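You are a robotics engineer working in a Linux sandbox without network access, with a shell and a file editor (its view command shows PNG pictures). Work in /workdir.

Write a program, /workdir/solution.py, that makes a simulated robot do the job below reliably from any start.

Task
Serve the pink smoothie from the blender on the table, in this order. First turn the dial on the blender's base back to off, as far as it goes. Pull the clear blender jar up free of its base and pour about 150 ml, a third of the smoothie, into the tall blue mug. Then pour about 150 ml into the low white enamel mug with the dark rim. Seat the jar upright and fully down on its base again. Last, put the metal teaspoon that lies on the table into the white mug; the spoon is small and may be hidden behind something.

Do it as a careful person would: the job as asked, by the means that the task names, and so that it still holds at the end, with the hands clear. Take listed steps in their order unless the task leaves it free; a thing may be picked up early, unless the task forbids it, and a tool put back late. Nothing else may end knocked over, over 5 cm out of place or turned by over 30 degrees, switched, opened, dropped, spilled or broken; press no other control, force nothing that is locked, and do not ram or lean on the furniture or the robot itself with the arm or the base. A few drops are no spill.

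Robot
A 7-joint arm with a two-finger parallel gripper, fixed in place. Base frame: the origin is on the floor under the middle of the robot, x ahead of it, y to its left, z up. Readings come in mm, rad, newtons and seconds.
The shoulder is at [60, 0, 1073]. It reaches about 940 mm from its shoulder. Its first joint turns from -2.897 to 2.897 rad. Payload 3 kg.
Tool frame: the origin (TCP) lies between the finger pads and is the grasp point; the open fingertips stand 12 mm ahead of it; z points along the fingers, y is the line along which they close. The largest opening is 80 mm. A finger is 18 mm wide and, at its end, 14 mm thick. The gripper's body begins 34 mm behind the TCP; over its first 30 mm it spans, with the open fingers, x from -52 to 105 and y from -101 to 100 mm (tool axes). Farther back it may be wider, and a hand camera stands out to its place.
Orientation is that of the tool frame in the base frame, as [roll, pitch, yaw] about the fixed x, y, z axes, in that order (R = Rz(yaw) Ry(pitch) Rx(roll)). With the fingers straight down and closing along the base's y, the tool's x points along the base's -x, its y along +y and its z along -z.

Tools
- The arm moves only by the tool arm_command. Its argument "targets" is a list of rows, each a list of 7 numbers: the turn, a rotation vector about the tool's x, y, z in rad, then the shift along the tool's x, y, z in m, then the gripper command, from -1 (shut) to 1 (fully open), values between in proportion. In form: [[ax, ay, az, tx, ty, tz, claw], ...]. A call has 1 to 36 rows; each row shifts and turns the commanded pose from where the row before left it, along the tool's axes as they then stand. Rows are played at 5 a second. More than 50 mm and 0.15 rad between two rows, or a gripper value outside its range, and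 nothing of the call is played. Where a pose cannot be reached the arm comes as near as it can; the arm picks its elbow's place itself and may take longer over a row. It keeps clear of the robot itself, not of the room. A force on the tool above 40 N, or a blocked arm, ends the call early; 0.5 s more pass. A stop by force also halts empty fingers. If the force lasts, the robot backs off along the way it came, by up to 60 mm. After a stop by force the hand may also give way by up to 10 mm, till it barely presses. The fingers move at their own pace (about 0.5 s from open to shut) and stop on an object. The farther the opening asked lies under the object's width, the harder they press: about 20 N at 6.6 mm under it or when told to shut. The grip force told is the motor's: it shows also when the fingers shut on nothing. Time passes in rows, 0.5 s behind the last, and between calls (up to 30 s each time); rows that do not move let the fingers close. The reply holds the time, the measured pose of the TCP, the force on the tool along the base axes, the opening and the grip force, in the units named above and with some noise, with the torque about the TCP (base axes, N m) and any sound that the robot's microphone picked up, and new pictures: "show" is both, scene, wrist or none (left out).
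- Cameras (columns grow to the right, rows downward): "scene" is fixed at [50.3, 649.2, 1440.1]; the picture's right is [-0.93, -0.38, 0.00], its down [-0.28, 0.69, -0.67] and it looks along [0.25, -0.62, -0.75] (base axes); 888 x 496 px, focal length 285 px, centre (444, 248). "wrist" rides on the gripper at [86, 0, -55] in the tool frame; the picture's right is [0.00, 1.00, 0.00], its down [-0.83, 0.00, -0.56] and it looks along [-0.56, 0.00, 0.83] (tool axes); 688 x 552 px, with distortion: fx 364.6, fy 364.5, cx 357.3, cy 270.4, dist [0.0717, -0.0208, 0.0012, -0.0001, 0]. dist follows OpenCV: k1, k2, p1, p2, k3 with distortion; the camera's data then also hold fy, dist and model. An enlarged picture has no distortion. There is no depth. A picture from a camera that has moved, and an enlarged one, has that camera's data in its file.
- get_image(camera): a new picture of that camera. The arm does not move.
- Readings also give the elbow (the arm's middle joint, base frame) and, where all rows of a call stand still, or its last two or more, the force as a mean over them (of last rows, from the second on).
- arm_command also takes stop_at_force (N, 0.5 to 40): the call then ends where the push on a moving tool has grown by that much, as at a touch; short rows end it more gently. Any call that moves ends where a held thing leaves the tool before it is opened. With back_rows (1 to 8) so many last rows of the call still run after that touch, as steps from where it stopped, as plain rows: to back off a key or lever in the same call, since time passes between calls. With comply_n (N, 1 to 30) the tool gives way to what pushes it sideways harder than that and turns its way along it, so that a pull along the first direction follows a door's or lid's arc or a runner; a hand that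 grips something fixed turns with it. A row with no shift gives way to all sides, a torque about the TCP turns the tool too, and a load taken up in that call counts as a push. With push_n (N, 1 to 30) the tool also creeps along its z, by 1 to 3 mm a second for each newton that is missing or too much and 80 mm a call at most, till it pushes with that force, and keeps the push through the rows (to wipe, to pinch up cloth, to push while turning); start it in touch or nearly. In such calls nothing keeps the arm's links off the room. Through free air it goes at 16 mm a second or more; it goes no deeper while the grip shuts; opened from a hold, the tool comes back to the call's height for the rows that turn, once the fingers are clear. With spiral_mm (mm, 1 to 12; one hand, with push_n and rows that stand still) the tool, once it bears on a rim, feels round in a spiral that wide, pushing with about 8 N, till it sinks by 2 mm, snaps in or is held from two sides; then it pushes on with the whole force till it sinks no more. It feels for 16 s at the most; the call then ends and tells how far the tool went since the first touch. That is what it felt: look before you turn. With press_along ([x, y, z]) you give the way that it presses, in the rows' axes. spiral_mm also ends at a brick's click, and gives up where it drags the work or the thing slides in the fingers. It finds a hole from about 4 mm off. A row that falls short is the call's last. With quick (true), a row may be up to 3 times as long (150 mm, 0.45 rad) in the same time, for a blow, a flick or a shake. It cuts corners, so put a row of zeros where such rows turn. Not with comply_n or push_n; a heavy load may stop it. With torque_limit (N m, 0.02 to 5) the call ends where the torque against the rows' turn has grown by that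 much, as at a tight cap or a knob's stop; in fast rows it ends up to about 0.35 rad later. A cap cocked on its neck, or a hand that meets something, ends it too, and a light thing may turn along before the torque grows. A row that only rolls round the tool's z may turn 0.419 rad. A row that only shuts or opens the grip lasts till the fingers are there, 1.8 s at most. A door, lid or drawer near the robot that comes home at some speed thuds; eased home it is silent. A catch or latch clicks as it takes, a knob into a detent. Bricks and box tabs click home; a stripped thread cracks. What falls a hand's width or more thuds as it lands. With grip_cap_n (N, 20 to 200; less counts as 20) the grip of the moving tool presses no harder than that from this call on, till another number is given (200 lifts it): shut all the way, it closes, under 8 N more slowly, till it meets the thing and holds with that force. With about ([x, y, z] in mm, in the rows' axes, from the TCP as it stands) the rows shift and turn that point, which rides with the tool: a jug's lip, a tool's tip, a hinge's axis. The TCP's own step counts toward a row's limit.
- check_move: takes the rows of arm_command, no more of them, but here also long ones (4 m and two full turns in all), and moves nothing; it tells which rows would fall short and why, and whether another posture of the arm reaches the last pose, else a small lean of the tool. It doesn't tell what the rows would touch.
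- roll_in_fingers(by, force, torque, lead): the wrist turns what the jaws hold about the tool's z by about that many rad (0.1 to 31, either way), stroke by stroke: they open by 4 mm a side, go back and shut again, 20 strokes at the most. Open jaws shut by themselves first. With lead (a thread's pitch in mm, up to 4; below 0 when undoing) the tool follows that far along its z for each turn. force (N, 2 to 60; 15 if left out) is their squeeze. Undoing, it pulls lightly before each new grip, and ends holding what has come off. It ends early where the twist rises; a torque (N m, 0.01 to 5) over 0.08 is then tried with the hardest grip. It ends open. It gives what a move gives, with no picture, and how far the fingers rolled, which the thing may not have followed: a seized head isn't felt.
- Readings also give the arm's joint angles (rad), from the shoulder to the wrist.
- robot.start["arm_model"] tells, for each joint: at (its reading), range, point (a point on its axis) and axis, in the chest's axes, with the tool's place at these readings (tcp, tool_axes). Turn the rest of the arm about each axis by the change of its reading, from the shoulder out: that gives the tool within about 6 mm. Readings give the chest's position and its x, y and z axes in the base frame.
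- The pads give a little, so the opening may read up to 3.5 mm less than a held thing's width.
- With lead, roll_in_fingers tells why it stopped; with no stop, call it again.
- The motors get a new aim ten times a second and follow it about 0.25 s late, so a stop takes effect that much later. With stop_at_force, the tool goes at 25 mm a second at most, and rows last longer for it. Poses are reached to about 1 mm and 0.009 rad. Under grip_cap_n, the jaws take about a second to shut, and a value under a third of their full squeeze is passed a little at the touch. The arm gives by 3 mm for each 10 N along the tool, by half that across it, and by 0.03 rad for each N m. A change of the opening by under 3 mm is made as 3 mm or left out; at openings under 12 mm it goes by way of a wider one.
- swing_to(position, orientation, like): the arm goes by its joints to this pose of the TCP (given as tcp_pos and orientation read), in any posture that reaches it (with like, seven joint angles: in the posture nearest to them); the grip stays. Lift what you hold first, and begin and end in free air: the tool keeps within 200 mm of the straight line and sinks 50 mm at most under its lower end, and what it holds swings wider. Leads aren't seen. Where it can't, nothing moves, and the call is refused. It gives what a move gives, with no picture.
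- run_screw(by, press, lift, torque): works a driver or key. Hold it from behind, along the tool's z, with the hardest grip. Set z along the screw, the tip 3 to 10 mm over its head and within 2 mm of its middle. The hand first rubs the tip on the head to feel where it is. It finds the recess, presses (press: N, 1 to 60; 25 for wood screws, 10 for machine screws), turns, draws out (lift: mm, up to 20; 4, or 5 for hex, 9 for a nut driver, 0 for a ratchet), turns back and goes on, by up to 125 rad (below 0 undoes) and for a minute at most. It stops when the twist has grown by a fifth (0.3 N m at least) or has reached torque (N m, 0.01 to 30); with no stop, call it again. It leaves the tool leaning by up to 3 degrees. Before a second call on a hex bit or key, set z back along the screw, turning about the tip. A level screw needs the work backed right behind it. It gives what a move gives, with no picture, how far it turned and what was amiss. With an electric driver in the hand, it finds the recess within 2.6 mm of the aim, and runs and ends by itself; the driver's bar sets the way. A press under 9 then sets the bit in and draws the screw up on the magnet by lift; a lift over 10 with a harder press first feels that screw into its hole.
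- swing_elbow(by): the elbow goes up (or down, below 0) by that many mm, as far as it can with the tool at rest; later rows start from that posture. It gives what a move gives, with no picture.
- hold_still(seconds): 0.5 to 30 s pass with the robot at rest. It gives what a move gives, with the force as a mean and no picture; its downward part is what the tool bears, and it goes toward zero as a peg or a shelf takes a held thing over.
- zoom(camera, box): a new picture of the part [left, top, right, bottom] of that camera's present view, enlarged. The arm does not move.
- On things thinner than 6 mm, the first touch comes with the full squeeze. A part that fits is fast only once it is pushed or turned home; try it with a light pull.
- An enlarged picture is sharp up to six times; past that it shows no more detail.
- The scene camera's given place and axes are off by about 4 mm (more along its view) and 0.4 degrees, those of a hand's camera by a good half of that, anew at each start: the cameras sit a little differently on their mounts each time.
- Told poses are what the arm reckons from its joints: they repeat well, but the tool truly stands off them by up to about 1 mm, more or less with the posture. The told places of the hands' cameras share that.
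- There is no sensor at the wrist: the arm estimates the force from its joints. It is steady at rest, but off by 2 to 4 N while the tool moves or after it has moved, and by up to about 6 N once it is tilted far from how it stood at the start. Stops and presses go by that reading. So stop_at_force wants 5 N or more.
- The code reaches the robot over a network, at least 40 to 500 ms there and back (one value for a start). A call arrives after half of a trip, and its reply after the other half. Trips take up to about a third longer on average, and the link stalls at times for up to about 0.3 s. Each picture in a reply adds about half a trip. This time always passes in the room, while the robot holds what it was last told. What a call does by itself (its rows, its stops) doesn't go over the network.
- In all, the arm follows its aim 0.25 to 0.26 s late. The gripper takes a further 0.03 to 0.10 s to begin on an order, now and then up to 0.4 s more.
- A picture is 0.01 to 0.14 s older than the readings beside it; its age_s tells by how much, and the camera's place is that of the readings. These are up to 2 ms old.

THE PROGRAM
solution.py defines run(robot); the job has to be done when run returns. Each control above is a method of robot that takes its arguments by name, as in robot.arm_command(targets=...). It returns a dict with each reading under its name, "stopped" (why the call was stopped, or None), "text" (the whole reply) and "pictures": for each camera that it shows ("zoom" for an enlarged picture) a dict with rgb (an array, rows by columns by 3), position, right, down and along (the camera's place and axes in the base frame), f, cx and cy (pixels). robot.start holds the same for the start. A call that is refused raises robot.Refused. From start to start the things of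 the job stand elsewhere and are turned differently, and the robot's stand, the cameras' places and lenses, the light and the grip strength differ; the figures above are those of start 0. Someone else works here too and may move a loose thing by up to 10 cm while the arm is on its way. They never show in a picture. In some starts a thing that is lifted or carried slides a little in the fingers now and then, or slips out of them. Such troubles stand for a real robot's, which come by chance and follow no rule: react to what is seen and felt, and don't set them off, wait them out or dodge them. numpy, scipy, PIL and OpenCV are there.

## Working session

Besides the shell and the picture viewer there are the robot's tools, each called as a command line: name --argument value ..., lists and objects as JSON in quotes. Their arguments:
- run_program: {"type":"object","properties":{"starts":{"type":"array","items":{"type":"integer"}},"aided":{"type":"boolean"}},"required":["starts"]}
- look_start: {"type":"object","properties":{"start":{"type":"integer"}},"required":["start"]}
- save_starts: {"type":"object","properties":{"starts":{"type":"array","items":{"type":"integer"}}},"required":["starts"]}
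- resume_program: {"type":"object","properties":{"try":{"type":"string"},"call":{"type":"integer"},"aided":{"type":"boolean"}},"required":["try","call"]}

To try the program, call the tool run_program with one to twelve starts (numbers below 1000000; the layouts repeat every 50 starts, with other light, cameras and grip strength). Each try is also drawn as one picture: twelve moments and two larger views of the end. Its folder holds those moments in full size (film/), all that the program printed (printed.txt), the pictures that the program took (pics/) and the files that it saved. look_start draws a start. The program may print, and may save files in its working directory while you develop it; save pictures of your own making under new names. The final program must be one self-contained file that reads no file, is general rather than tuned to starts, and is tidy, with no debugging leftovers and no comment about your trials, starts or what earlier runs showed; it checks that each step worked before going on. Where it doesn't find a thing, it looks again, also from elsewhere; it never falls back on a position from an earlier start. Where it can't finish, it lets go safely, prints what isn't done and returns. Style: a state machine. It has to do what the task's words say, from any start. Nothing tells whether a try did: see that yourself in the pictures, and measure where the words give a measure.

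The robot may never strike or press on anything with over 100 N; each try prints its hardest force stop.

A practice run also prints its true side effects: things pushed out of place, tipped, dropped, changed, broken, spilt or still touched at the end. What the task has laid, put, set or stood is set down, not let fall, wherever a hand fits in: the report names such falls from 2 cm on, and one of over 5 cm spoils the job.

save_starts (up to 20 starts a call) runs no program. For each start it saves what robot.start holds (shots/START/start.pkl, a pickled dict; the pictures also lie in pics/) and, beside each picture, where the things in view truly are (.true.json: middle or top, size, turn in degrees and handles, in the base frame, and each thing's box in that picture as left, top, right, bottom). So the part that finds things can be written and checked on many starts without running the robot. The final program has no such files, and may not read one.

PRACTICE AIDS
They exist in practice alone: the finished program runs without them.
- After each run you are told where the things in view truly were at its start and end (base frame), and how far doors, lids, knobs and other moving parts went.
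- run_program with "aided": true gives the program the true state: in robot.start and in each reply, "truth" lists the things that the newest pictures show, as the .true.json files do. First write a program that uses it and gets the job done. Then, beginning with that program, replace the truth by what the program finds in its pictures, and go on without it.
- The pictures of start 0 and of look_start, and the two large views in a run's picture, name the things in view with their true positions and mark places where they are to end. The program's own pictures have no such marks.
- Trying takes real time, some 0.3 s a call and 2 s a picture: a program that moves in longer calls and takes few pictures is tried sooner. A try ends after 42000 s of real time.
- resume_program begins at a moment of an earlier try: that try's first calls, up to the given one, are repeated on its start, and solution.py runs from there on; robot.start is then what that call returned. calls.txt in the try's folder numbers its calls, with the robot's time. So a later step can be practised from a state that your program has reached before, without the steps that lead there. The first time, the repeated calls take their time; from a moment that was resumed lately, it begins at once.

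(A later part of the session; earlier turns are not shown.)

```bash
cd /workdir; cat src/p35_jar.py src/p40_find.py
```

```text
# ---------------------------------------------------------------- the jar
# Its frame: the origin under the middle of its foot, z up along its axis, x away from its handle.

SEAT = 135.0  # of the jar's foot over the table
JAR_HEIGHT = 223.0
BAR, BAR_RADIUS = -103.7, 7.5  # the handle's upright bar
LIP = np.array([73.0, 0.0, JAR_HEIGHT])


def wall(height):
    return np.interp(height, (0, 55, 105, 165, 195, 223), (49.5, 60, 63, 66, 67, 74))


def bore(height):
    return wall(height) - 3


def jar_axes(way, tilt):
    return turn(UP, way) @ turn(Y, tilt)


def jar_marks():
    """Points on the strokes of the jar's scale."""
    strokes = [((-72, z), (-63, z)) for z in (68, 105.5, 143, 180.5)]
    strokes += [((-52.3, 174.5), (-52.3, 186.5)), ((-53.3, 186), (-58.3, 178)), ((-58, 177.5), (-50, 177.5))]
    way, z = np.vstack([np.linspace(a, b, 6) for a, b in strokes]).T
    return heading(way) * (wall(z)[:, None] + 0.6) + UP * z[:, None]


def jar_outline(eye):
    """Points on the jar's outline as seen from places in its frame, and the outline's direction at each."""
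    count = len(eye)
    ring = circle(48)
    rim = np.broadcast_to([ring * 72.7 + UP * JAR_HEIGHT, np.cross(UP, ring)], (count, 2, 48, 3))
    parts = [(rim[:, 0], rim[:, 1])]
    z = np.linspace(70, 195, 14)
    slope = (wall(z + 8) - wall(z - 8)) / 16
    graze = np.degrees(np.arccos(np.clip((wall(z) + slope * (eye[:, 2:] - z)) / apart(eye, UP)[:, None], -1, 1)))
    across = unit(np.cross(UP, eye - X * BAR))[:, None]
    for side in (1, -1):
        out = heading(bearing(eye)[:, None] + side * graze)
        parts.append((out * wall(z)[:, None] + UP * z[:, None], out * slope[:, None] + UP))
        bar = X * BAR + UP * np.linspace(90, 178, 12)[:, None] + across * side * BAR_RADIUS
        parts.append((bar, np.broadcast_to(UP, bar.shape)))
    bend = np.array([-96.3, 0, 191.9])
    above = unit(np.cross(eye - bend, across[:, 0]))[:, None]
    cos, sin, _ = heading(np.linspace(25, 155, 10)).T[..., None]
    parts.append((bend + (across * cos + above * sin) * BAR_RADIUS, above * cos - across * sin))
    return (np.concatenate(part, 1) for part in zip(*parts))


class JarSight:
    """Tells how well poses of the clear jar agree with the edges and dark strokes in a picture."""

    def __init__(self, picture, near):
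        self.picture = picture
        self.grain = grain = max(0.7, 0.35 * picture.scale(near))
        colour = np.log(picture.blurred(grain) + 25)
        dx, dy = (cv2.Sobel(colour, -1, *order) * grain / 8 for order in ((1, 0), (0, 1)))
        xx, yy, xy = (cv2.GaussianBlur(m.sum(-1), (0, 0), grain) for m in (dx * dx, dy * dy, dx * dy))
        norm = (xx + yy + cv2.GaussianBlur(xx + yy, (0, 0), 3 * grain)) / 2 + 1e-4
        light = colour.mean(-1)
        disc = cv2.getStructuringElement(cv2.MORPH_ELLIPSE, (int(4 * grain) * 2 + 1,) * 2)
        dark = ramp(cv2.morphologyEx(light, cv2.MORPH_BLACKHAT, disc), 0.03, 0.3)
        self.field = np.dstack([(yy - xx) / norm, -2 * xy / norm, dark - cv2.blur(dark, (25, 25))]).astype(np.float32)

    def agreement(self, feet, axes, blur):
        picture = self.picture
        field = cv2.GaussianBlur(self.field, (0, 0), blur * self.grain) if blur else self.field
        points, along = (p @ axes.transpose(0, 2, 1) for p in
                         jar_outline(np.einsum('ni,nij->nj', picture.eye - feet, axes)))
        points, marks = feet[:, None] + points, feet[:, None] + jar_marks() @ axes.transpose(0, 2, 1)
        pixels = picture.pixels(points)
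        dx, dy = np.moveaxis(unit(picture.pixels(points + along) - pixels + 1e-9), -1, 0)
        values = read(field, pixels)
        edges = (values[..., 0] * (dx * dx - dy * dy) + values[..., 1] * 2 * dx * dy) * picture.shows(points)
        strokes = picture.sample(marks, field)[..., 2] * picture.shows(marks)
        return (edges.sum(1) + 1.5 * strokes.sum(1)) / 100


def fit_jar(sights, poses_of, guess, spread, rng):
    """The values near a guess whose pose agrees best with the sights, and how well it does."""
    def rate(values, blur=0):
        poses = poses_of(values)
        agreement = np.mean([sight.agreement(*poses, blur) for sight in sights], 0)
        return agreement - 0.004 * (((values - guess) / spread) ** 2).sum(1)

    guess, spread = np.array(guess, float), np.array(spread, float)
    values = guess + rng.normal(size=(4000, len(guess))) * spread * rng.uniform(0.1, 1.3, (4000, 1))
    for blur, scatter in ((4, 0.2), (2.5, 0.12), (1.5, 0.07), (0, 0.03), (0, 0.01)):
        best = values[np.argsort(-rate(values, blur))[:40]]
        mixes = best[rng.integers(40, size=(3, 800))]
        values = np.vstack([best, mixes[0] + 0.3 * (mixes[1] - mixes[2]) * (rng.random((800, 1)) < 0.6)
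                            + rng.normal(size=mixes[0].shape) * spread * scatter])
    scores = rate(values)
    return values[scores.argmax()], scores.max()


def propped_lean(height, depth):
    """The lean at which the handle's lower corner rests on the hand's body, for a pinch at this height and depth."""
    return 53.5 - 1.25 * (height - 125.3) + 0.011 * (height - 125.3) ** 2 + 0.85 * (depth + 0.7)


def jar_in_hand(values):
    """The jar's poses in the tool's frame.

    The values: the pinch's height on the jar, the bar's way out of the pads' middle, the tool's lean past the propped
    one, the jar's twist about the bar, its pry between the pads and its shift across them.
    """
    height, depth, lean, twist, pry, shift = np.moveaxis(np.asarray(values, float), -1, 0)
    lean = lean + propped_lean(height, depth)
    bar_axes = turn(UP, pry) @ turn(Y, -lean) @ frame(X, UP)
    axes = bar_axes @ turn(UP, twist)
    pinch = UP * 3 + bar_axes[..., 0] * depth[..., None] + Y * shift[..., None]
    return pinch - axes[..., 0] * BAR - axes[..., 2] * height[..., None], axes


def rocked(seat, way, tilt):
    """The jar's pose when it is tipped forward on the edge of its foot, which keeps inside the collar."""
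    axes = jar_axes(way, tilt)
    inward = np.maximum(0.25 * tilt, 25 * np.tan(np.radians(tilt + 11)) - 8.5)
    return seat + heading(way) * (48 - np.asarray(inward)[..., None]) - axes[..., 0] * 48, axes


def jar_on_base(seat, values):
    """The jar's poses on the base, for its way, its tilt forward and sideways, and its foot's shift in x and y."""
    way, tilt, sideways, x, y = np.moveaxis(np.asarray(values, float), -1, 0)
    axes = jar_axes(way, tilt) @ turn(X, sideways)
    return seat + np.stack([x, y, wall(0) * np.hypot(axes[..., 2, 0], axes[..., 2, 1])], -1), axes


def sight_on_base(pictures, seat, guess, spread, rng):
    sights = [JarSight(picture, seat + UP * 140) for picture in pictures]
    return fit_jar(sights, lambda values: jar_on_base(seat, values), guess, spread, rng)


def sight_in_hand(picture, guess, spread, rng):
    at, facing = picture.tool

    def poses(values):
        feet, axes = jar_in_hand(values)
        return at + feet @ facing.T, facing @ axes

    return fit_jar([JarSight(picture, at + facing @ [80, 0, 100])], poses, guess, spread, rng)


# ---------------------------------------------------------------- finding things

@dataclass(eq=False)
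class Mug:
    name: str
    height: float
    radius: float
    bore: float
    floor: float
    handle_width: float
    at: np.ndarray = None
    handle: float = None
    home: np.ndarray = None  # where it belongs, while it is set aside
    lift: float = 0.0  # how high it is carried there
    served: float = 0.0  # ml

    @property
    def top(self):
        return self.at + UP * self.height


def peaks(places, scores, least, spacing=50, count=3):
    """The best places that lie apart from each other, with their scores."""
    found, scores = [], scores.copy()
    while len(found) < count and len(scores) and scores.max() > least:
        k = scores.argmax()
        found.append((places[k], scores[k]))
        scores[apart(places, places[k]) < spacing] = -np.inf
    return found


def tint(rgb):
    return (rgb[..., 0] - rgb[..., 1]) / (rgb[..., 0] + 10)


def pinkness(rgb):
    red, green, blue = np.moveaxis(rgb, -1, 0)
    depth, hue = tint(rgb), (blue - green) / np.maximum(red - green, 5)
    return ramp(depth, 0.06, 0.22) * ramp(depth, 0.65, 0.55) * ramp(hue, -0.3, -0.1) * ramp(red, 40, 70)


def spot_smoothie(picture):
    """Rough places of the blender, by the pink in its jar."""
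    places = grid(UP * (TABLE + 185), 1000, 6)
    pink = picture.sample(places, pinkness(picture.blurred(1))) * picture.shows(places, past_fingers=False)
    score = 1.4 * cv2.blur(pink, (13, 13)) - 1.4 * cv2.blur(pink, (45, 45))
    score[apart(places, UP) < 250] = 0
    return [(at - UP * 185, s) for at, s in peaks(places.reshape(-1, 3), score.ravel(), 0.4, 120)]


def fit_smoothie(pictures, near, reach=30):
    """The axis of the upright jar and the level in it, from the smoothie's outline; also the fit's quality."""
    maps = [pinkness(p.blurred(0.7 * p.scale(near + UP * 190))) for p in pictures]

    def score(guess, gap=0.8):
        level = guess[..., 2:]
        axis = guess * [1, 1, 0] + UP * (TABLE + SEAT)
        total = 0
        for picture, pink in zip(pictures, maps):
            away = bearing(near - picture.eye)
            ways = heading(away + np.r_[np.linspace(-75, 75, 15), [-100, 100] * 3])
            height = np.concatenate([level.repeat(15, -1), level * np.repeat([0.9, 0.8, 0.7], 2)], -1)[..., None]
            inner, outer = (picture.sample(axis[..., None, :] + UP * height + ways * (bore(height) + s), pink)
                            for s in (-gap, gap))
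            total = total + np.sqrt(np.maximum(inner - outer, 0)).mean(-1)
        return total / len(pictures)

    guesses = np.array([grid(near * [1, 1, 0] + UP * level, reach, 2.5) for level in np.arange(20, 100, 2.5)])
    guesses = guesses.reshape(-1, 3)
    best, quality = refine(score, guesses[score(guesses, 2.5).argmax()], [1.5] * 3)
    return np.r_[best[:2], TABLE], best[2], quality


def rim_score(picture, mug, near, gap, by_colour):
    """A function that tells how much places look like the middle of this mug's rim."""
    colour = np.log(picture.blurred(0.4 * gap * picture.scale(near)) + 12)
    light, blue = colour.mean(-1), colour[..., 2] - colour[..., 0]
    layers = np.dstack([light, blue - np.median(blue[light > np.percentile(light, 60)])])
    ways = circle(40)

    def step(contrast):
        return np.maximum(contrast, 0) / (np.abs(contrast) + 0.08)

    def score(centres):
        def ring(radius):
            return np.moveaxis(picture.sample(centres[..., None, :] + ways * radius, layers), -1, 0)

        if mug.name == 'white':
            inner, rim, outer = ring(41.2 - gap), ring(42.5), ring(43.8 + gap)
            votes = step(inner[0] - rim[0]) * (0.6 + 0.4 * step(outer[0] - rim[0]))
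            return (votes * (0.5 + 0.5 * ramp(rim[1] - inner[1], 0, 0.08))).mean(-1)
        wall, inner, rim, outer = ring(30), ring(35.6 - gap), ring(35.6 + gap), ring(39 + gap)
        votes = 0.7 * step(rim[0] - inner[0]) + 0.3 * step(np.abs(rim - outer).sum(0))
        blue_enough = ramp(np.median(wall[1], -1), 0.02, 0.12) * ramp(rim[1].mean(-1), -0.02, 0.04)
        return votes.mean(-1) * (blue_enough if by_colour else 1)

    return score


def spot_mug(picture, mug, near, reach, least=0.3, tinted=False):
    """Places where the mug may stand, the likeliest first, with the quality of each."""
    near = near + UP * mug.height
    gap = max(0.8, 1.2 / picture.scale(near))
    places = grid(near, reach, 2.5).reshape(-1, 3)
    places = places[picture.shows(places)]
    rough, fine = (rim_score(picture, mug, near, g, not (tinted or mug.served)) for g in (gap + 1, gap))
    scores = np.concatenate([rough(part) for part in np.array_split(places, len(places) // 8000 + 1)])
    found = [refine(lambda xy: fine(np.r_[xy, near[2]]), at[:2], [1, 1]) for at, _ in peaks(places, scores, 0.15)]
    return sorted([(np.r_[xy, TABLE], s) for xy, s in found if s > least], key=lambda f: -f[1])


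def find_handle(picture, mug):
    """The way that a mug's handle points, from a view from above; None if that is unclear."""
    ways = np.arange(0, 360, 1.0)
    colour = picture.blurred(0.5 * picture.scale(mug.top))
    colour = colour / np.percentile(colour, 70, axis=(0, 1))

    def bar(radii):
        spokes, across = mug.top - UP * 15 + heading(ways)[:, None] * radii[:, None], heading(ways + 90)[:, None]
        score = 1
        for side in (1, -1):
            inner, outer, farther = (picture.sample(spokes + across * side * (mug.handle_width / 2 + s), colour)
                                     for s in (-1.2, 1.2, 3.6))
            edge = np.abs(inner - outer).sum(-1) - 2 * np.abs(outer - farther).sum(-1)
            score = score * (np.sqrt(ramp(edge, 0.02, 0.5)) * ramp(picture.sample(spokes, colour).mean(-1), 0.3, 0.45)).mean(1)
        return score

    score = np.maximum(bar(np.linspace(49, 65, 9)) - bar(np.linspace(78, 90, 7)), 0)
    best = bearing((heading(ways) * (score[:, None] >= 0.8 * score.max())).sum(0))
    return best if score.max() > 0.05 + 1.5 * score[np.abs(wrap(ways - best)) > 20].max() else None


def fit_serving(picture, mug):
    """The ml in a mug, by the far edge of the smoothie in a slanted view; None if no such edge shows."""
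    colour = picture.blurred(0.3 * picture.scale(mug.top))
    ways = heading(bearing(mug.at - picture.eye) + np.linspace(-50, 50, 25))
    levels = np.arange(mug.floor + 4, mug.height - 8, 0.25)
    within, inner, outer = (picture.sample(mug.at + UP * levels[:, None, None] + ways * (mug.bore + s), colour)
                            for s in (-3, -0.5, 0.5))
    score = np.median(np.log((inner[..., 0] + 12) / (outer[..., 0] + 12)) + 2 * np.abs(tint(inner) - tint(outer)), 1)
    score *= np.median(tint(within), 1) > 0.15
    return np.pi * mug.bore ** 2 * (levels[score.argmax()] - mug.floor) / 1000 if score.max() > 0.08 else None


def clutter(pictures, room, places, near):
    """How little places look like the bare table that lies round another place: 0 if bare, 1 if not or unseen."""
    total, views = np.full((2, *places.shape[:-1]), 0.01)
    for picture in pictures:
        light = np.log(picture.blurred(1.2).mean(-1) + 12)
        edges = cv2.dilate(np.hypot(*np.gradient(light)).astype(np.float32), None)
        around = near + circle(48) * np.array([70, 100, 130])[:, None, None]
        around = around[picture.shows(around)]
        if len(around) > 40:
            off = np.abs(picture.sample(places, light) - np.percentile(picture.sample(around, light), 65))
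            odd = np.maximum(ramp(off, 0.45, 0.8), ramp(picture.sample(places, edges), 0.025, 0.06))
            seen = picture.shows(places) & room.in_sight(picture.eye, places, margin=5)
            total, views = total + odd * seen, views + seen
    return total / views


def dial_pose(blender, way, out=0.0):
    """The middle of the ridge on the dial; x is to the right as seen from the front, and z out of its face."""
    axes = turn(UP, way) @ frame(turn(Y, -5.2) @ X, Y)
    return blender + heading(way) * (102 + np.asarray(out)[..., None]) + UP * 62.1, axes


def redness(rgb):
    red, green, blue = np.moveaxis(rgb, -1, 0)
    return ramp((red - np.maximum(green, blue)) / (red + 40), 0.05, 0.45).astype(np.float32)


def spot_knob(pictures, blender):
    """Ways that the dial may face, the likeliest first: it is dark from every side and has a red mark in front."""
    ways = np.arange(0, 360, 2.0)
    at, axes = dial_pose(blender, ways)
    knob = np.vstack([circle(12) * radius - UP * 13 for radius in (5, 13)])
    face = np.vstack([circle(36) * radius for radius in (8, 11, 14)])
    knob, face = (at[:, None] + points @ axes.transpose(0, 2, 1) for points in (knob, face))
    dark, views, red = np.zeros(len(ways)), np.full(len(ways), 0.5), np.zeros(len(ways))
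    for picture in pictures:
        colour = picture.blurred(0.4 * picture.scale(blender))
        askew = np.where(picture.shows(at), np.abs(wrap(ways - bearing(picture.eye - blender))), 180)
        darkness = ramp(picture.sample(knob, colour).mean(-1), 90, 50).mean(1)
        dark, views = dark + darkness * (askew < 105), views + (askew < 105)
        red = np.maximum(red, picture.sample(face, redness(colour)).max(1) * (askew < 75))
    return [bearing(way) for way, _ in peaks(heading(ways), dark / views * (0.5 + red), 0.15, 0.4)]


def fit_dial(picture, blender, way):
    """The way that the dial faces, how far it stands out, its turn from off, by its red mark; also the fit's quality."""
    red = redness(picture.blurred(0.4 * picture.scale(dial_pose(blender, way)[0])))
    stroke = np.linspace(Y * 6, Y * 16, 6)
    around = np.vstack([stroke + X * 2.5, stroke - X * 2.5, [Y * 3, Y * 19] * 3])

    def score(guess):
        at, axes = dial_pose(blender, guess[..., 0], guess[..., 1])
        axes = np.swapaxes(axes @ turn(UP, -guess[..., 2]), -1, -2)
        on, off = (picture.sample(at[..., None, :] + points @ axes, red).mean(-1) for points in (stroke, around))
        return on - off - 0.001 * guess[..., 1] ** 2

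    guesses = np.array(list(product(way + np.arange(-24, 24, 0.5), range(-4, 5, 2), range(-10, 91, 5))))
    best, quality = refine(score, guesses[score(guesses).argmax()], [0.4, 1, 3])
    return *best, quality


def spot_jar_handle(pictures, blender):
    """Ways that the standing jar may face (away from its handle), the likeliest first."""
    ways = np.arange(0, 360, 1.0)
    feet = np.tile(blender + UP * SEAT, (len(ways), 1))
    sights = [JarSight(picture, blender + UP * 280) for picture in pictures]
    score = sum(sight.agreement(feet, turn(UP, ways), 1.0) for sight in sights)
    return [(bearing(way), s) for way, s in peaks(heading(ways), score - np.median(score), 0.0, 0.4)]


SPOON_BOWL = 46.5  # from the spoon's middle to that of its bowl


def spoon_outline(grow=0.0):
    """Points round the spoon's handle and round its bowl; x runs from the middle toward the bowl."""
    x = np.linspace(-65, 18, 12)
    side = np.column_stack([x, np.interp(x, (-65, -45, 18), (4.5, 4.3, 2.0)) + grow, 0 * x])
    handle = np.vstack([side, side * [1, -1, 1], [(-69.5 - grow, 0, 0)] * 2])
    return handle, X * SPOON_BOWL + heading(np.linspace(-150, 150, 21)) * [23 + grow, 14.3 + grow, 0]


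def spot_spoon(picture, near, reach, least=0.2):
    """Places where the spoon may lie, each with the way its bowl points and a quality."""
    places = grid(near + UP * 8, reach, 1.5)
    view = picture.sample(places, picture.blurred(0.5 * picture.scale(near)))
    table = cv2.medianBlur(view.astype(np.uint8), 35).astype(np.float32)
    odd = np.log(view + 12) - np.log(table + 12)
    odd = ramp(np.abs(odd).max(-1) + 1.5 * np.abs(odd[..., 0] - odd[..., 2]), 0.08, 0.3).astype(np.float32)
    odd = np.where(picture.shows(places) & (table.mean(-1) > 60), odd, np.float32(0.5))

    def share(points, way):
        kernel = np.zeros((113, 113), np.float32)
        column, row = np.round((points @ turn(UP, way).T)[:, :2] / 1.5).astype(int).T + 56
        np.add.at(kernel, (row, column), 1 / len(points))
        return cv2.filter2D(odd, -1, kernel, borderType=cv2.BORDER_REPLICATE)

    ways = np.arange(0, 360, 4.0)
    (handle, bowl), (by_handle, by_bowl) = spoon_outline(-2), spoon_outline(7)
    bowl = np.vstack([bowl, spoon_outline(-7)[1]])
    scores = np.array([np.maximum(share(handle, w) - share(by_handle, w), 0)
                       * np.maximum(share(bowl, w) - share(by_bowl, w), 0) for w in ways]) ** 0.5
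    guesses = np.dstack([places[..., :2], ways[scores.argmax(0)]]).reshape(-1, 3)
    return [(np.r_[g[:2], TABLE], g[2], s) for g, s in peaks(guesses, scores.max(0).ravel(), least, 70)]


def fit_spoon(picture, at, way):
    """The spoon's place and way, by its outline in a close view; also the fit's quality."""
    colour = np.log(picture.blurred(0.4 * picture.scale(at)) + 12)
    rings = [np.vstack(spoon_outline(grow)) + UP * (TABLE + 8) for grow in (-1.0, 1.0, 3.0)]

    def score(guess):
        middle, axes = (guess * [1, 1, 0])[..., None, :], turn(UP, -guess[..., 2])
        inner, outer, farther = (picture.sample(middle + ring @ axes, colour) for ring in rings)
        return ramp(np.abs(inner - outer).max(-1) - np.abs(outer - farther).max(-1), -0.1, 0.25).mean(-1)

    shifts = np.array(list(product(np.arange(-16, 17, 2), np.arange(-7, 7.1), [0]))) @ turn(UP, -way)
    guesses = np.vstack([shifts + [*at[:2], way + spin] for spin in np.arange(-7, 7.1)])
    best, quality = refine(score, guesses[score(guesses).argmax()], [0.7] * 3)
    return np.r_[best[:2], TABLE], best[2], quality
```

```bash
cd /workdir; cat src/p50_paths.py src/p60_look.py
```

```text
# ---------------------------------------------------------------- paths for the work

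def backed(pose, by):
    """A pose drawn back along the fingers."""
    return pose[0] - pose[1][:, 2] * by, pose[1]


def moved(pose, by):
    return pose[0] + by, pose[1]


def dial_push(dial, angle, slope, gap=0.0):
    """The pose of the shut fingers against the tail of the dial's ridge, when the dial stands at an angle."""
    at, (_, up, out) = dial[0], dial[1].T
    above = turn(out, 22) @ up
    sink = np.radians(slope)
    facing = frame(-out * np.cos(sink) - above * np.sin(sink), out)
    touch = at - turn(out, -angle) @ up * 12 + turn(out, 90 - angle) @ up * (5 + gap)
    corner = touch + 7 * (above / np.tan(sink) - out)
    return corner - np.cross(above, out) * 14 + facing @ [9, 0, -10], facing


def dial_path(dial, angle, slope):
    """Poses far from the dial, near it, and then along the arc till past its stop."""
    near = dial_push(dial, angle, slope, 8)
    far = moved(near, dial[1][:, 2] * 45 + UP * 110)
    return [far, moved(near, dial[1][:, 2] * 25 + UP * 20), near] + [
        dial_push(dial, a, slope) for a in np.linspace(angle, -12, 5)]


def mug_path(mug, goal, way, side, lift):
    """Poses that pinch a mug's rim on one side, set the mug down at a goal and leave it."""
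    pinch = mug.top + heading(way) * (mug.radius - 2) - UP * 5, frame(-UP, heading(way + 90 * side))
    there = moved(pinch, goal - mug.at)
    return [moved(pinch, UP * 70), pinch, moved(pinch, UP * lift), moved(there, UP * lift), there, moved(there, UP * 70)]


PINCH = np.array([BAR, 0, 125.0])  # where the jar is held, in its frame
LIFT_TILT = 21.5  # tipped this far, the jar props its handle's lower corner on the hand
CARRY_HEIGHT = 200.0  # of the jar's lowest point over the table
JAR_SKIN = np.vstack([np.c_[circle(8) * 38 + UP * 12, [14] * 8], [(0, 0, 58, 60), (0, 0, 105, 64), (0, 0, 150, 67)],
                      np.c_[circle(10) * 56 + UP * 190, [13] * 10], np.c_[circle(16) * 68 + UP * 217, [7] * 16]])


def pinching(jar, pinch, way, lean):
    """The tool's pose with its pads at a place on the jar, its fingers along a way and raised by a lean."""
    facing = turn(UP, way) @ turn(Y, -lean) @ frame(X, UP)
    return backed((jar[0] + jar[1] @ pinch, facing), 3)


def rocking_path(seat, way, pinch, tilts, leans):
    """The tool's poses while the jar rocks on its seat from one tilt to another and the tool's lean changes too."""
    return [pinching(rocked(seat, way, tilt), pinch, way, lean)
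            for tilt, lean in zip(np.linspace(*tilts, 5), np.linspace(*leans, 5))]


def lift_path(seat, way, lean, tilt=0.0):
    """Poses beside the jar, before its handle, on it, while the jar tips, and with the jar lifted."""
    last = max(tilt, LIFT_TILT)
    rocking = rocking_path(seat, way, PINCH, (tilt, last), (lean, propped_lean(PINCH[2], 0) - last))
    back = -heading(way)
    beside = seat + back * 207 + UP * 185, frame(-back, UP)
    return [beside, moved(rocking[0], back * 45), *rocking, moved(rocking[-1], back * 3 + UP * (CARRY_HEIGHT - SEAT))]


def lip_rise(tilt):
    """The height of the tipped jar's lip over its lowest point."""
    return (turn(Y, tilt) @ (LIP - X * wall(0)))[2]


def carried(stance):
    """The jar's pose for a stance: its lip's x and y, its lowest point's height over the table, its way and tilt."""
    x, y, low, way, tilt = stance
    axes = jar_axes(way, tilt)
    return np.array([x, y, TABLE + low + lip_rise(tilt)]) - axes @ LIP, axes


def stance_of(jar):
    foot, axes = jar
    lip, tilt = foot + axes @ LIP, np.degrees(np.arccos(axes[2, 2]))
    return np.array([*lip[:2], lip[2] - TABLE - lip_rise(tilt), bearing(axes[:, 0]), tilt])


def stances_through(stances, count):
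    """So many stances on each leg from one stance to the next; the wrist, far behind the lip, goes straight."""
    def shifted(stance, by):
        return stance + np.r_[heading(stance[3]) * by, 0, 0]

    stances = np.array(stances)
    stances[:, 3] = np.unwrap(stances[:, 3], period=360)
    wrists = [shifted(stance, -400) for stance in stances]
    return [shifted(s, 400) for a, b in zip(wrists, wrists[1:]) for s in np.linspace(a, b, count + 1)[1:]]


def holding(jar, hold):
    """The tool's pose for a pose of the jar, with the jar held so in the tool's frame."""
    facing = jar[1] @ hold[1].T
    return jar[0] - facing @ hold[0], facing


def squared(hold):
    """The same hold, with the round jar's x across the line of the pinch, so that the pinch stays level."""
    return hold[0], frame(hold[1][:, 2], np.cross(hold[1][:, 2], Y))


def over_mug(mug, way, tilt, onset, short=12.0, aside=0.0):
    """The stance for pouring; before the flow sets in, the jar's foot stays as high as it is then."""
    lip = mug.at - heading(way) * short + heading(way + 90) * aside
    return np.array([*lip[:2], mug.height + 22 - lip_rise(max(tilt, onset)), way, tilt])


def pour_stances(mug, way, onset, last):
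    """Stances high over a mug, for a look at it, ready to pour, at the onset of the flow and at its end."""
    look = over_mug(mug, way, onset - 11, onset, 25, 50) + [0, 0, 15, 0, 0]
    return [np.r_[mug.at[:2], CARRY_HEIGHT, way, 50], look,
            *(over_mug(mug, way, tilt, onset) for tilt in (onset - 5, onset, last))]


def smoothie_volume(tilt, level):
    """The ml in the tipped jar under a surface that lies so high over the middle of its foot."""
    z, x = np.meshgrid(np.arange(18.5, JAR_HEIGHT), np.arange(-74.5, 75))
    depth = level - z * np.cos(np.radians(tilt)) + x * np.sin(np.radians(tilt))
    return (2 * np.sqrt(np.maximum(bore(z) ** 2 - x ** 2, 0)) * ramp(depth, -0.5, 0.5)).sum() / 1000


def kept_at(tilt):
    """The ml that stay in the jar at a tilt; the thick smoothie stands a little over the lip."""
    return smoothie_volume(tilt, (turn(Y, tilt) @ (LIP - X * 3))[2] + 4.4)


def tilt_that_keeps(volume):
    return brentq(lambda tilt: kept_at(tilt) - np.clip(volume, 30, 800), 40, 100, xtol=0.01)


def in_tool(skin, hold):
    """Spheres round a thing, in the frame of the tool that holds it so."""
    return np.column_stack([hold[0] + skin[:, :3] @ hold[1].T, skin[:, 3]])


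SPOON_SKIN = np.array([(x, 0, 8, r) for x, r in ((-64, 6), (-40, 6), (-15, 6), (10, 6), (35, 14), (56, 14))], float)


def spoon_pinch(place, lean, side):
    """The pose that pinches the spoon's handle, in the frame of the lying spoon.

    The hand leans toward the handle's end; its camera is over the bowl (side 1) or away from it (side -1).
    """
    facing = turn(Y, -lean) @ frame(-UP, X * side)
    return backed((X * place + UP * 9 * np.sin(np.radians(lean)), facing), 12)


def spoon_pick_path(at, way, place, lean, side, skew):
    """Poses down to the spoon's handle; fingers that come at a skew turn the spoon as they shut."""
    tcp, facing = spoon_pinch(0, lean, side)
    pose = at + heading(way) * place + turn(UP, way + skew) @ tcp, turn(UP, way + skew) @ facing
    return [moved(pose, UP * 160), moved(pose, UP * 90), moved(pose, UP * 30), pose]


def spoon_drop_path(mug, way, place, lean, side):
    """Poses with the spoon's bowl high over a mug, near its floor, just over it, and with the hand drawn back."""
    slope = np.interp(place, (-50, -20), (62, 74))
    axes = turn(UP, way) @ turn(Y, slope)
    middle = mug.at + heading(way) * (slope - 90) / -2 + UP * 3 - axes[:, 0] * 70
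    tcp, facing = spoon_pinch(place, lean, side)
    pose = middle + axes @ tcp, axes @ facing
    return [moved(pose, UP * (mug.height + 35)), moved(pose, UP * 25), pose, moved(backed(pose, 30), UP * 70)]



# ---------------------------------------------------------------- looking round

class Table:
    """What is known of the things on the table, and the looks that tell it."""

    def __init__(self, arm):
        self.arm, self.room = arm, arm.room
        self.blender = None  # the foot of its axis
        self.smoothie = None  # ml in the jar
        self.knobs = []  # ways that the dial may face
        self.dial, self.dial_angle = None, None
        self.jar_way, self.jar_views = None, []
        self.blue = Mug('blue', height=125, radius=39, bore=34.3, floor=5, handle_width=10)
        self.white = Mug('white', height=80, radius=43, bore=39, floor=3, handle_width=12.6)
        self.mugs = self.blue, self.white
        self.spoon = None  # its middle, and the way its bowl points
        self.views, self.last_view = [], None

    @property
    def front(self):
        """The way from the blender to the robot."""
        return bearing(-self.blender)

    def note_blender(self, dial_way):
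        at = self.blender
        self.room.put('blender', *[(at + heading(dial_way + k) * 50, 48, 0, 62) for k in (45, 135, 225, 315)],
                      (at, 83, 0, 85), (at, 72, 0, 108), (at, 65, 0, 156), (at + heading(dial_way) * 86, 20, 40, 82))
        self.room.clear_ground('blender', at, 95)
        self.room.clear_ground('dial', at + heading(dial_way) * 150, 110)

    def note_jar(self, way):
        at, self.jar_way = self.blender, way
        self.room.put('jar', (at, 66, SEAT, 300), (at, 75, 300, SEAT + JAR_HEIGHT), (at - heading(way) * 90, 25, 180, 340))
        self.room.clear_ground('jar', at - heading(way) * 400, 300)

    def note_mug(self, mug):
        handle = (mug.at, 78) if mug.handle is None else (mug.at + heading(mug.handle) * 58, 20)
        self.room.put(mug.name, (mug.at, mug.radius + 1, 0, mug.height), (*handle, 0, mug.height - 10))
        self.room.clear_ground(mug.name, mug.at, 90)

    def blender_guesses(self):
        """Rough places of the blender: first from where the arm stands, then from a sweep round the robot."""
        def spotted(pictures):
            found = sorted((f for p in pictures for f in spot_smoothie(p)), key=lambda f: -f[1])
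            return [at for at, quality in found if quality > 0.6 and apart(at, UP) < 950][:2]

        yield from spotted([self.arm.picture('scene'), self.arm.picture()])
        for way in (45, -10, 100, -65, 150, -120):
            eyes = [heading(way) * out + UP * (TABLE + 620) for out in (400, 480)]
            if self.arm.aim(heading(way) * 650 + UP * (TABLE + 185), eyes):
                yield from spotted([self.arm.picture()])

    def look_at_blender(self, near, sides):
        """Takes the measure of the blender and its jar from some sides; tells whether it is there."""
        views = []
        for side in sides:
            eyes = [near + heading(bearing(-near) + side + d) * 300 + UP * 520 for d in (0, -15, 15)]
            if self.arm.aim(near + UP * 190, eyes, (0, 1, 1)):
                views.append(self.arm.close_up(near + UP * 190, 210))
                found = [at for at, _ in spot_smoothie(views[-1]) if apart(at, near) < 130]
                if not found:
                    return False
                near = found[0]
        if len(views) < 2:
            return False
        at, level, quality = fit_smoothie(views, near, 45)
        knobs, jar_ways = spot_knob(views, at), spot_jar_handle(views, at)
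        if quality < 0.25 or not knobs:
            return False
        self.blender, self.smoothie, self.knobs, self.jar_views = at, smoothie_volume(0, level), knobs, views
        self.note_blender(knobs[0])
        self.note_jar(jar_ways[0][0])
        return True

    def overviews(self, sides, out):
        views = []
        for side in sides:
            spot = self.blender + heading(self.front + side) * out
            if self.arm.aim(spot, [spot + UP * 570 + heading(self.front) * s for s in (1, 60, 120)], (0, 0.5, 1)):
                views.append(self.arm.picture())
        return views

    def search(self, spot, examine):
        """Looks closely at the likeliest places in the last overviews, then in new ones, then in wider ones."""
        for sides, out in ((None, 0), ((0, -65, 65), 220), ((0, -45, 45, -95, 95, -140, 140), 320)):
            if sides:
                self.views = self.overviews(sides, out)
            found = [(f[0], f[-1]) for view in self.views for f in spot(view)]
            likely = peaks(np.array([at for at, _ in found]), np.array([q for _, q in found]), 0.0, 60)
            if any(examine(at) for at, _ in likely):
                return True
        return False

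    def look_down(self, target, height):
        """Sets the camera over a target, or as nearly over it as there is room."""
        eyes = np.vstack([heading(self.front), circle(6) * 70, circle(6) * 130]) + target + UP * height
        return self.arm.aim(target, list(eyes), np.repeat((0, 2, 4), (1, 6, 6)))

    def spot_mug(self, picture, mug, near, reach, least, tinted=False):
        """Sightings of a mug that leave room for the blender and the other mug."""
        others = [other.at for other in self.mugs if other is not mug and other.at is not None]
        return [(at, quality) for at, quality in spot_mug(picture, mug, near, reach, least, tinted)
                if apart(at, self.blender) > 110 and all(apart(at, other) > 60 for other in others)]

    def look_at_mug(self, mug, near):
        """Takes the measure of a mug from above; tells whether it stands near a place."""
        for _ in range(3):
            if not self.look_down(near + UP * mug.height, 280):
                return False
            wide = self.arm.picture()
            found = self.spot_mug(wide, mug, near, 130, 0.4)
            if not found:
                return False
            near, aimed = found[0][0], near
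            if apart(near, aimed) < 30:
                close = self.arm.close_up(near + UP * mug.height, 95)
                found = self.spot_mug(close, mug, near, 12, 0.45)
                if not found:
                    return False
                same = mug.at is not None and apart(mug.at, found[0][0]) < 8
                mug.at = found[0][0]
                handle = find_handle(close, mug)
                mug.handle = mug.handle if handle is None and same else handle
                self.note_mug(mug)
                self.last_view = wide
                return True
        return False

    def find_mug(self, mug):
        if mug.at is not None and self.look_at_mug(mug, mug.at):
            return
        if not self.search(lambda view: self.spot_mug(view, mug, self.blender, 520, 0.25),
                           lambda at: self.look_at_mug(mug, at)):
            raise Trouble(f'the {mug.name} mug is not in sight')

    def measure_serving(self, mug):
        """The ml in a mug, from a slanted view; None if that is unclear."""
        slant = 0.55 * 2 * mug.bore / (mug.height - 40)
        eyes = [mug.top + unit(UP + way * min(slant, 0.7)) * 270 for way in circle(12)]
        eyes = [eye for eye in eyes if self.room.in_sight(eye, mug.top, (mug.name,), 40)]
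        if not self.arm.aim(mug.top, eyes):
            return None
        picture = self.arm.close_up(mug.top, 70)
        found = self.spot_mug(picture, mug, mug.at, 12, 0.4)
        return fit_serving(picture, replace(mug, at=found[0][0])) if found else None

    def read_dial(self):
        """Finds the dial's pose and how far it stands from off."""
        for way in self.knobs:
            at = dial_pose(self.blender, way)[0]
            eyes = [(at + turn(heading(way + side - 90), rise) @ heading(way + side) * 340,
                     abs(side) / 20 + abs(rise - 45) / 15) for side in range(-70, 71, 10) for rise in (40, 50, 60, 70)]
            eyes = [eye for eye in eyes if self.room.in_sight(eye[0], at + heading(way) * 6, margin=1)]
            eyes = sorted(eyes, key=lambda eye: eye[1])[:10]
            if eyes and self.arm.aim(at, *zip(*eyes)):
                way, out, angle, quality = fit_dial(self.arm.close_up(at, 60), self.blender, way)
                if quality > 0.5:
                    self.knobs, self.dial, self.dial_angle = [way], dial_pose(self.blender, way, out), angle
                    self.note_blender(way)
                    return
        raise Trouble('the dial is not in sight')

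    def parking_places(self, mug, arm_spheres):
        """Bare places for a mug that are clear of the arm at work, the best first, each with the lift it takes."""
        self.find_mug(mug)
        places = grid(mug.at, 280, 4)
        odd = clutter(self.views + [self.last_view], self.room, places, mug.at).astype(np.float32)
        odd[apart(places, mug.at) < mug.radius + 8] = 0
        disc = cv2.getStructuringElement(cv2.MORPH_ELLIPSE, (25, 25)).astype(np.float32)
        under = cv2.filter2D(odd, -1, disc / disc.sum())
        goals = grid(mug.at, 220, 8).reshape(-1, 3)
        ways = mug.at + np.linspace(0.2, 1, 9)[:, None, None] * (goals - mug.at)
        on_way = read(under, (ways - places[0, 0])[..., :2] / 4 + 0.5)
        parts = np.array(self.room.things[mug.name])
        shifted = (goals - mug.at) * [1, 1, 0]
        clear = (to_cylinders(arm_spheres[:, :3] - shifted[:, None], parts) - arm_spheres[:, 3]).min(1)
        with self.room.without(mug.name):
            free = np.min([self.room.to_things(ways - mug.at + [x, y, TABLE + 50]) - r for x, y, r, *_ in parts], (0, 1))
        cost = apart(goals, mug.at) + 2000 * on_way[-1] + 300 * on_way.max(0) + 600 / np.clip(free, 1, 30)
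        fit = (clear > 24) & (free > 2) & (on_way[-1] < 0.1)
        return [(goal, 12 if on_way[:, apart(goals, goal).argmin()].max() < 0.08 else 19)
                for goal, _ in peaks(goals[fit], -cost[fit], -np.inf, 40)]

    def look_at_spoon(self, near):
        """Takes the measure of the spoon from above; tells whether it lies near a place."""
        if not self.look_down(near, 330):
            return False
        found = spot_spoon(self.arm.close_up(near, 170), near, 170, 0.35)
        for at, way, _ in found[:2]:
            at, way, quality = fit_spoon(self.arm.close_up(at, 95), at, way)
            if quality > 0.68:
                self.spoon = at, way
                self.room.clear_ground('spoon', at, 200)
                return True
        return False

    def find_spoon(self):
        if self.spoon and self.look_at_spoon(self.spoon[0]):
            return
        middle = self.blender + heading(self.front) * 100
        if not self.search(lambda view: spot_spoon(view, middle, 420), self.look_at_spoon):
            raise Trouble('the spoon is not in sight')
```

```bash
cd /workdir; cat src/p70_jar.py
```

```text
# ---------------------------------------------------------------- handling the jar

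SERVING = 150.0  # ml
FIRM_HOLD = np.array([PINCH[2] + 0.3, 0, 0, 0, 0, 0])


class Jar:
    """Grips, lifts, pours and seats the jar.

    The pinch alone cannot bear the jar's weight on the long lever of its handle. So the jar is first tipped on its
    seat till the handle's lower corner rests on the hand's body, and it stays propped so while it is carried.
    """

    def __init__(self, table):
        self.table, self.arm, self.room = table, table.arm, table.room
        self.seat = None  # the place of its foot when it is fully down
        self.stands = None  # how it stands on the base, as for jar_on_base
        self.hold = FIRM_HOLD  # how it hangs in the hand, as for jar_in_hand
        self.lean = None  # of the tool, at the grip
        self.lift = None  # the path by which it was lifted
        self.trail = []  # the stances by which it came from over its seat
        self.gripped = False
        self.seated = True

    @property
    def held(self):
        return self.gripped and self.arm.width > 9

    @property
    def in_hand(self):
        return squared(jar_in_hand(self.hold))

    @property
    def stance(self):
        (at, facing), (foot, axes) = self.arm.pose, self.in_hand
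        return stance_of((at + facing @ foot, facing @ axes))

    @property
    def base(self):
        return self.table.blender + UP * SEAT

    def pour_room(self, mug, start, postures, ways):
        """The room left when pouring into a mug from a stance, for each posture and each way."""
        onset, last = (tilt_that_keeps(self.table.smoothie - poured) for poured in (0, 2 * SERVING))
        paths = []
        for way in ways:
            stances = [start] + pour_stances(mug, way, onset, last)
            paths.append([holding(carried(stance), self.in_hand)
                          for stance in stances_through(stances[:2], 5) + stances_through(stances[1:], 2)])
        with self.room.without('jar'), self.arm.loaded(in_tool(JAR_SKIN, self.in_hand)):
            which = np.tile(np.arange(len(ways)), len(postures))
            margin, _ = self.arm.rehearse(np.repeat(postures, len(ways), 0), paths, which, (mug.name,))
        return margin.reshape(len(postures), -1)

    def go_beside(self, mugs):
        """Goes to the handle's side, in a posture that leaves room to lift the jar and to serve these mugs."""
        way, leans, self.hold = self.table.jar_way, (16, 24), FIRM_HOLD
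        paths = [lift_path(self.base, way, lean) for lean in leans]
        options = self.arm.options(paths, ('jar',), 60)
        which, margin, traces = (part[np.argsort(-options[1])[:20]] for part in options)
        (at, facing), (foot, axes) = paths[0][-1], self.in_hand
        start = stance_of((at + facing @ foot, facing @ axes))
        for mug in mugs:
            margin = np.minimum(margin, self.pour_room(mug, start, traces[:, -1], way + np.arange(-70, 101, 10)).max(1))
        choice = self.arm.take(which, margin, traces, 100 / np.clip(margin, 1, 30))
        if choice is None:
            raise Trouble('there is no room to take the jar')
        self.lean = leans[choice]

    def look(self, earlier=()):
        """Finds how the jar stands on its base, from one more picture; gives the pictures."""
        pictures = [*earlier, self.arm.close_up(self.base + UP * 150, 130)]
        guess, spread = (self.table.jar_way, 0, 0, 0, 0), (6, 0.3, 0.3, 3, 3)
        if not self.seated:
            guess, spread = self.stands, (6, 6, 4, 7, 7)
        self.stands, quality = sight_on_base(pictures, self.base, guess, spread, self.arm.rng)
        if quality < 0.35:
            raise Trouble('the jar does not stand as expected')
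        self.table.note_jar(self.stands[0])
        return pictures

    def pinch_pose(self):
        way, tilt = self.stands[:2]
        return pinching(jar_on_base(self.base, self.stands), PINCH, way, min(self.lean, 46 - tilt))

    def grip(self, mugs):
        arm, table = self.arm, self.table
        self.go_beside(mugs)
        if table.jar_views:
            table.jar_views.append(arm.close_up(self.base + UP * 150, 160))
            way = spot_jar_handle(table.jar_views, table.blender)[0][0]
            if abs(wrap(way - table.jar_way)) > 10:
                table.note_jar(way)
                raise Trouble('the handle points another way')
        beside, pictures = arm.pose, self.look()
        table.jar_views = []
        before = moved(self.pinch_pose(), heading(table.jar_way) * -45)
        arm.opening = 44
        with arm.way_back(before, beside):
            arm.move([before], speed=100, spin=25)
            arm.move([self.pinch_pose()], stop_at_force=10)
            self.look(pictures)
            arm.move([self.pinch_pose()], stop_at_force=10)
            if not 12 < arm.grip(0) < 19:
                arm.grip(44)
                raise Trouble('the fingers missed the handle')
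        if self.seat is None:
            self.seat = jar_on_base(self.base, self.stands)[0]
        self.gripped = True

    def raise_up(self):
        way, tilt = self.stands[:2]
        at, facing = self.arm.pose
        path = lift_path(self.seat, way, np.degrees(np.arcsin(facing[2, 2])), max(tilt, 0))[2:]
        self.lift = [moved(pose, at - path[0][0]) for pose in path]
        self.seated, self.trail = False, []
        self.arm.move(self.lift[1:-1], speed=25, spin=12)
        self.arm.move(self.lift[-1:], speed=30)
        self.trail = [self.stance]
        self.room.put('jar')

    def check_hold(self):
        """Looks how the jar hangs in the hand; tells whether it still hangs as it was gripped."""
        (at, facing), (foot, axes) = self.arm.pose, self.in_hand
        picture = self.arm.close_up(at + facing @ (foot + axes[:, 2] * 185), 105)
        hold, quality = sight_in_hand(picture, self.hold, (6, 5, 2, 8, 1.2, 0.5), self.arm.rng)
        if quality < 0.25 or not self.held:
            raise Trouble('the jar is not in the hand as expected')
        firm = np.abs(hold - FIRM_HOLD)[:2].max() < 5
        if firm:
            hold, _ = sight_in_hand(picture, np.r_[FIRM_HOLD[:2], hold[2:]], (0.7, 2, 2, 3, 1, 0.5), self.arm.rng)
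        self.hold = hold
        return firm

    def carry(self, stances, parts=4, **pace):
        legs = stances_through([self.stance, *stances], parts)
        self.arm.move([holding(carried(stance), self.in_hand) for stance in legs], **pace)
        if not self.held:
            raise Trouble('the jar left the hand')

    def carry_back(self):
        """Stops any flow, and takes the jar back over its seat."""
        stance, safe_tilt = self.stance, tilt_that_keeps(self.table.smoothie) - 8
        if stance[4] > safe_tilt:
            rise = 15 + lip_rise(stance[4]) - lip_rise(safe_tilt)
            self.carry([np.r_[stance[:2], stance[2] + max(rise, 0), stance[3], safe_tilt]], 1, speed=60, spin=12)
        self.carry(self.trail[::-1])
        del self.trail[1:]

    def sight_mug(self, mug):
        """Makes sure through the jar that the mug still stands where it was seen."""
        found = self.table.spot_mug(self.arm.close_up(mug.top, 170), mug, mug.at, 115, 0.1, tinted=True)
        print('   seen', [(round(apart(at, mug.at)), round(q, 2)) for at, q in found])

    def pour(self, mug):
        table = self.table
        onset, last = (tilt_that_keeps(table.smoothie - poured) for poured in (0, SERVING - mug.served))
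        start = self.stance
        ways = start[3] + np.arange(-70, 101, 5)
        margin = self.pour_room(mug, start, self.arm.joints[None], ways)[0]
        if margin.max() < 5:
            raise Trouble(f'there is no room to pour into the {mug.name} mug')
        margin = np.minimum(margin, np.convolve(np.clip(margin, -20, 35), np.ones(3) / 3, 'same'))
        way = ways[np.argmax(margin - 0.05 * np.abs(ways - start[3]))]
        high, look, ready, *_ = pour_stances(mug, way, onset, last)
        self.trail.append(high)
        self.carry([high, look])
        self.sight_mug(mug)
        if not self.check_hold():
            raise Trouble('the jar slid in the fingers')
        self.carry([ready], 1, speed=100, spin=15)
        self.tip(mug, way, onset, last)
        self.carry_back()

    def tip(self, mug, way, onset, last):
        """Tips the jar over the mug in ever smaller steps, since what has run out cannot be taken back."""
        for short in (1.5, 0, 0, 0):
            if not self.check_hold():
                raise Trouble('the jar slid in the fingers')
            tilt = self.stance[4]
            print(f'   tilt {tilt:.2f} of {last:.2f}', self.hold.round(1))
            if tilt > last - 0.3:
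                break
            self.carry([over_mug(mug, way, last - short, onset)], 1, speed=30, spin=4, rest=0 if short else 4)
        self.arm.call('hold_still', seconds=2.5)
        poured = self.table.smoothie - kept_at(self.stance[4])
        mug.served, self.table.smoothie = mug.served + poured, self.table.smoothie - poured

    def set_down(self):
        """Lowers the jar's far edge into the collar and lets the jar tip back till it stands."""
        arm, way = self.arm, self.table.jar_way
        if self.trail:
            self.carry_back()
            self.check_hold()
        foot, axes = hold = self.in_hand
        tipped = holding(rocked(self.seat, way, LIFT_TILT), hold)
        lean = np.degrees(np.arcsin(tipped[1][2, 2]))
        if self.trail:
            arm.move([moved(tipped, heading(way) * -4 + UP * 25)], speed=60, spin=15)
        self.trail = []
        arm.follow([moved(tipped, heading(way) * -4 + UP * 3)], stop_at_force=15)
        path = rocking_path(self.seat, way, (UP * 3 - foot) @ axes, (LIFT_TILT, 0), (lean, min(lean, self.lean + 4)))
        arm.follow(path[1:], spin=12, stop_at_force=20)
        self.stands = np.array([way, 0, 0, 0, 0])
        self.look()

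    def let_sink(self):
        """Lets the jar that has slipped out, and leans on the hand, sink back onto its seat."""
        self.arm.grip(44)
        height = self.arm.pose[0][2]
        self.arm.follow([pose for pose in self.lift[::-1] if pose[0][2] < height + 2], spin=12, stop_at_force=25)
        self.stands = np.array([self.table.jar_way, 5, 0, 0, 0])

    @property
    def upright(self):
        return np.hypot(*self.stands[1:3]) < 3.2

    def release(self):
        way = self.table.jar_way
        self.arm.grip(44)
        self.gripped = False
        self.table.note_jar(way)
        before, beside = moved(self.arm.pose, heading(way) * -50), lift_path(self.base, way, 0)[0]
        pictures = [self.arm.close_up(self.base + UP * 150, 130)]
        self.arm.move([before, beside], speed=100, spin=25)
        self.look(pictures)
        self.seated = self.upright
```

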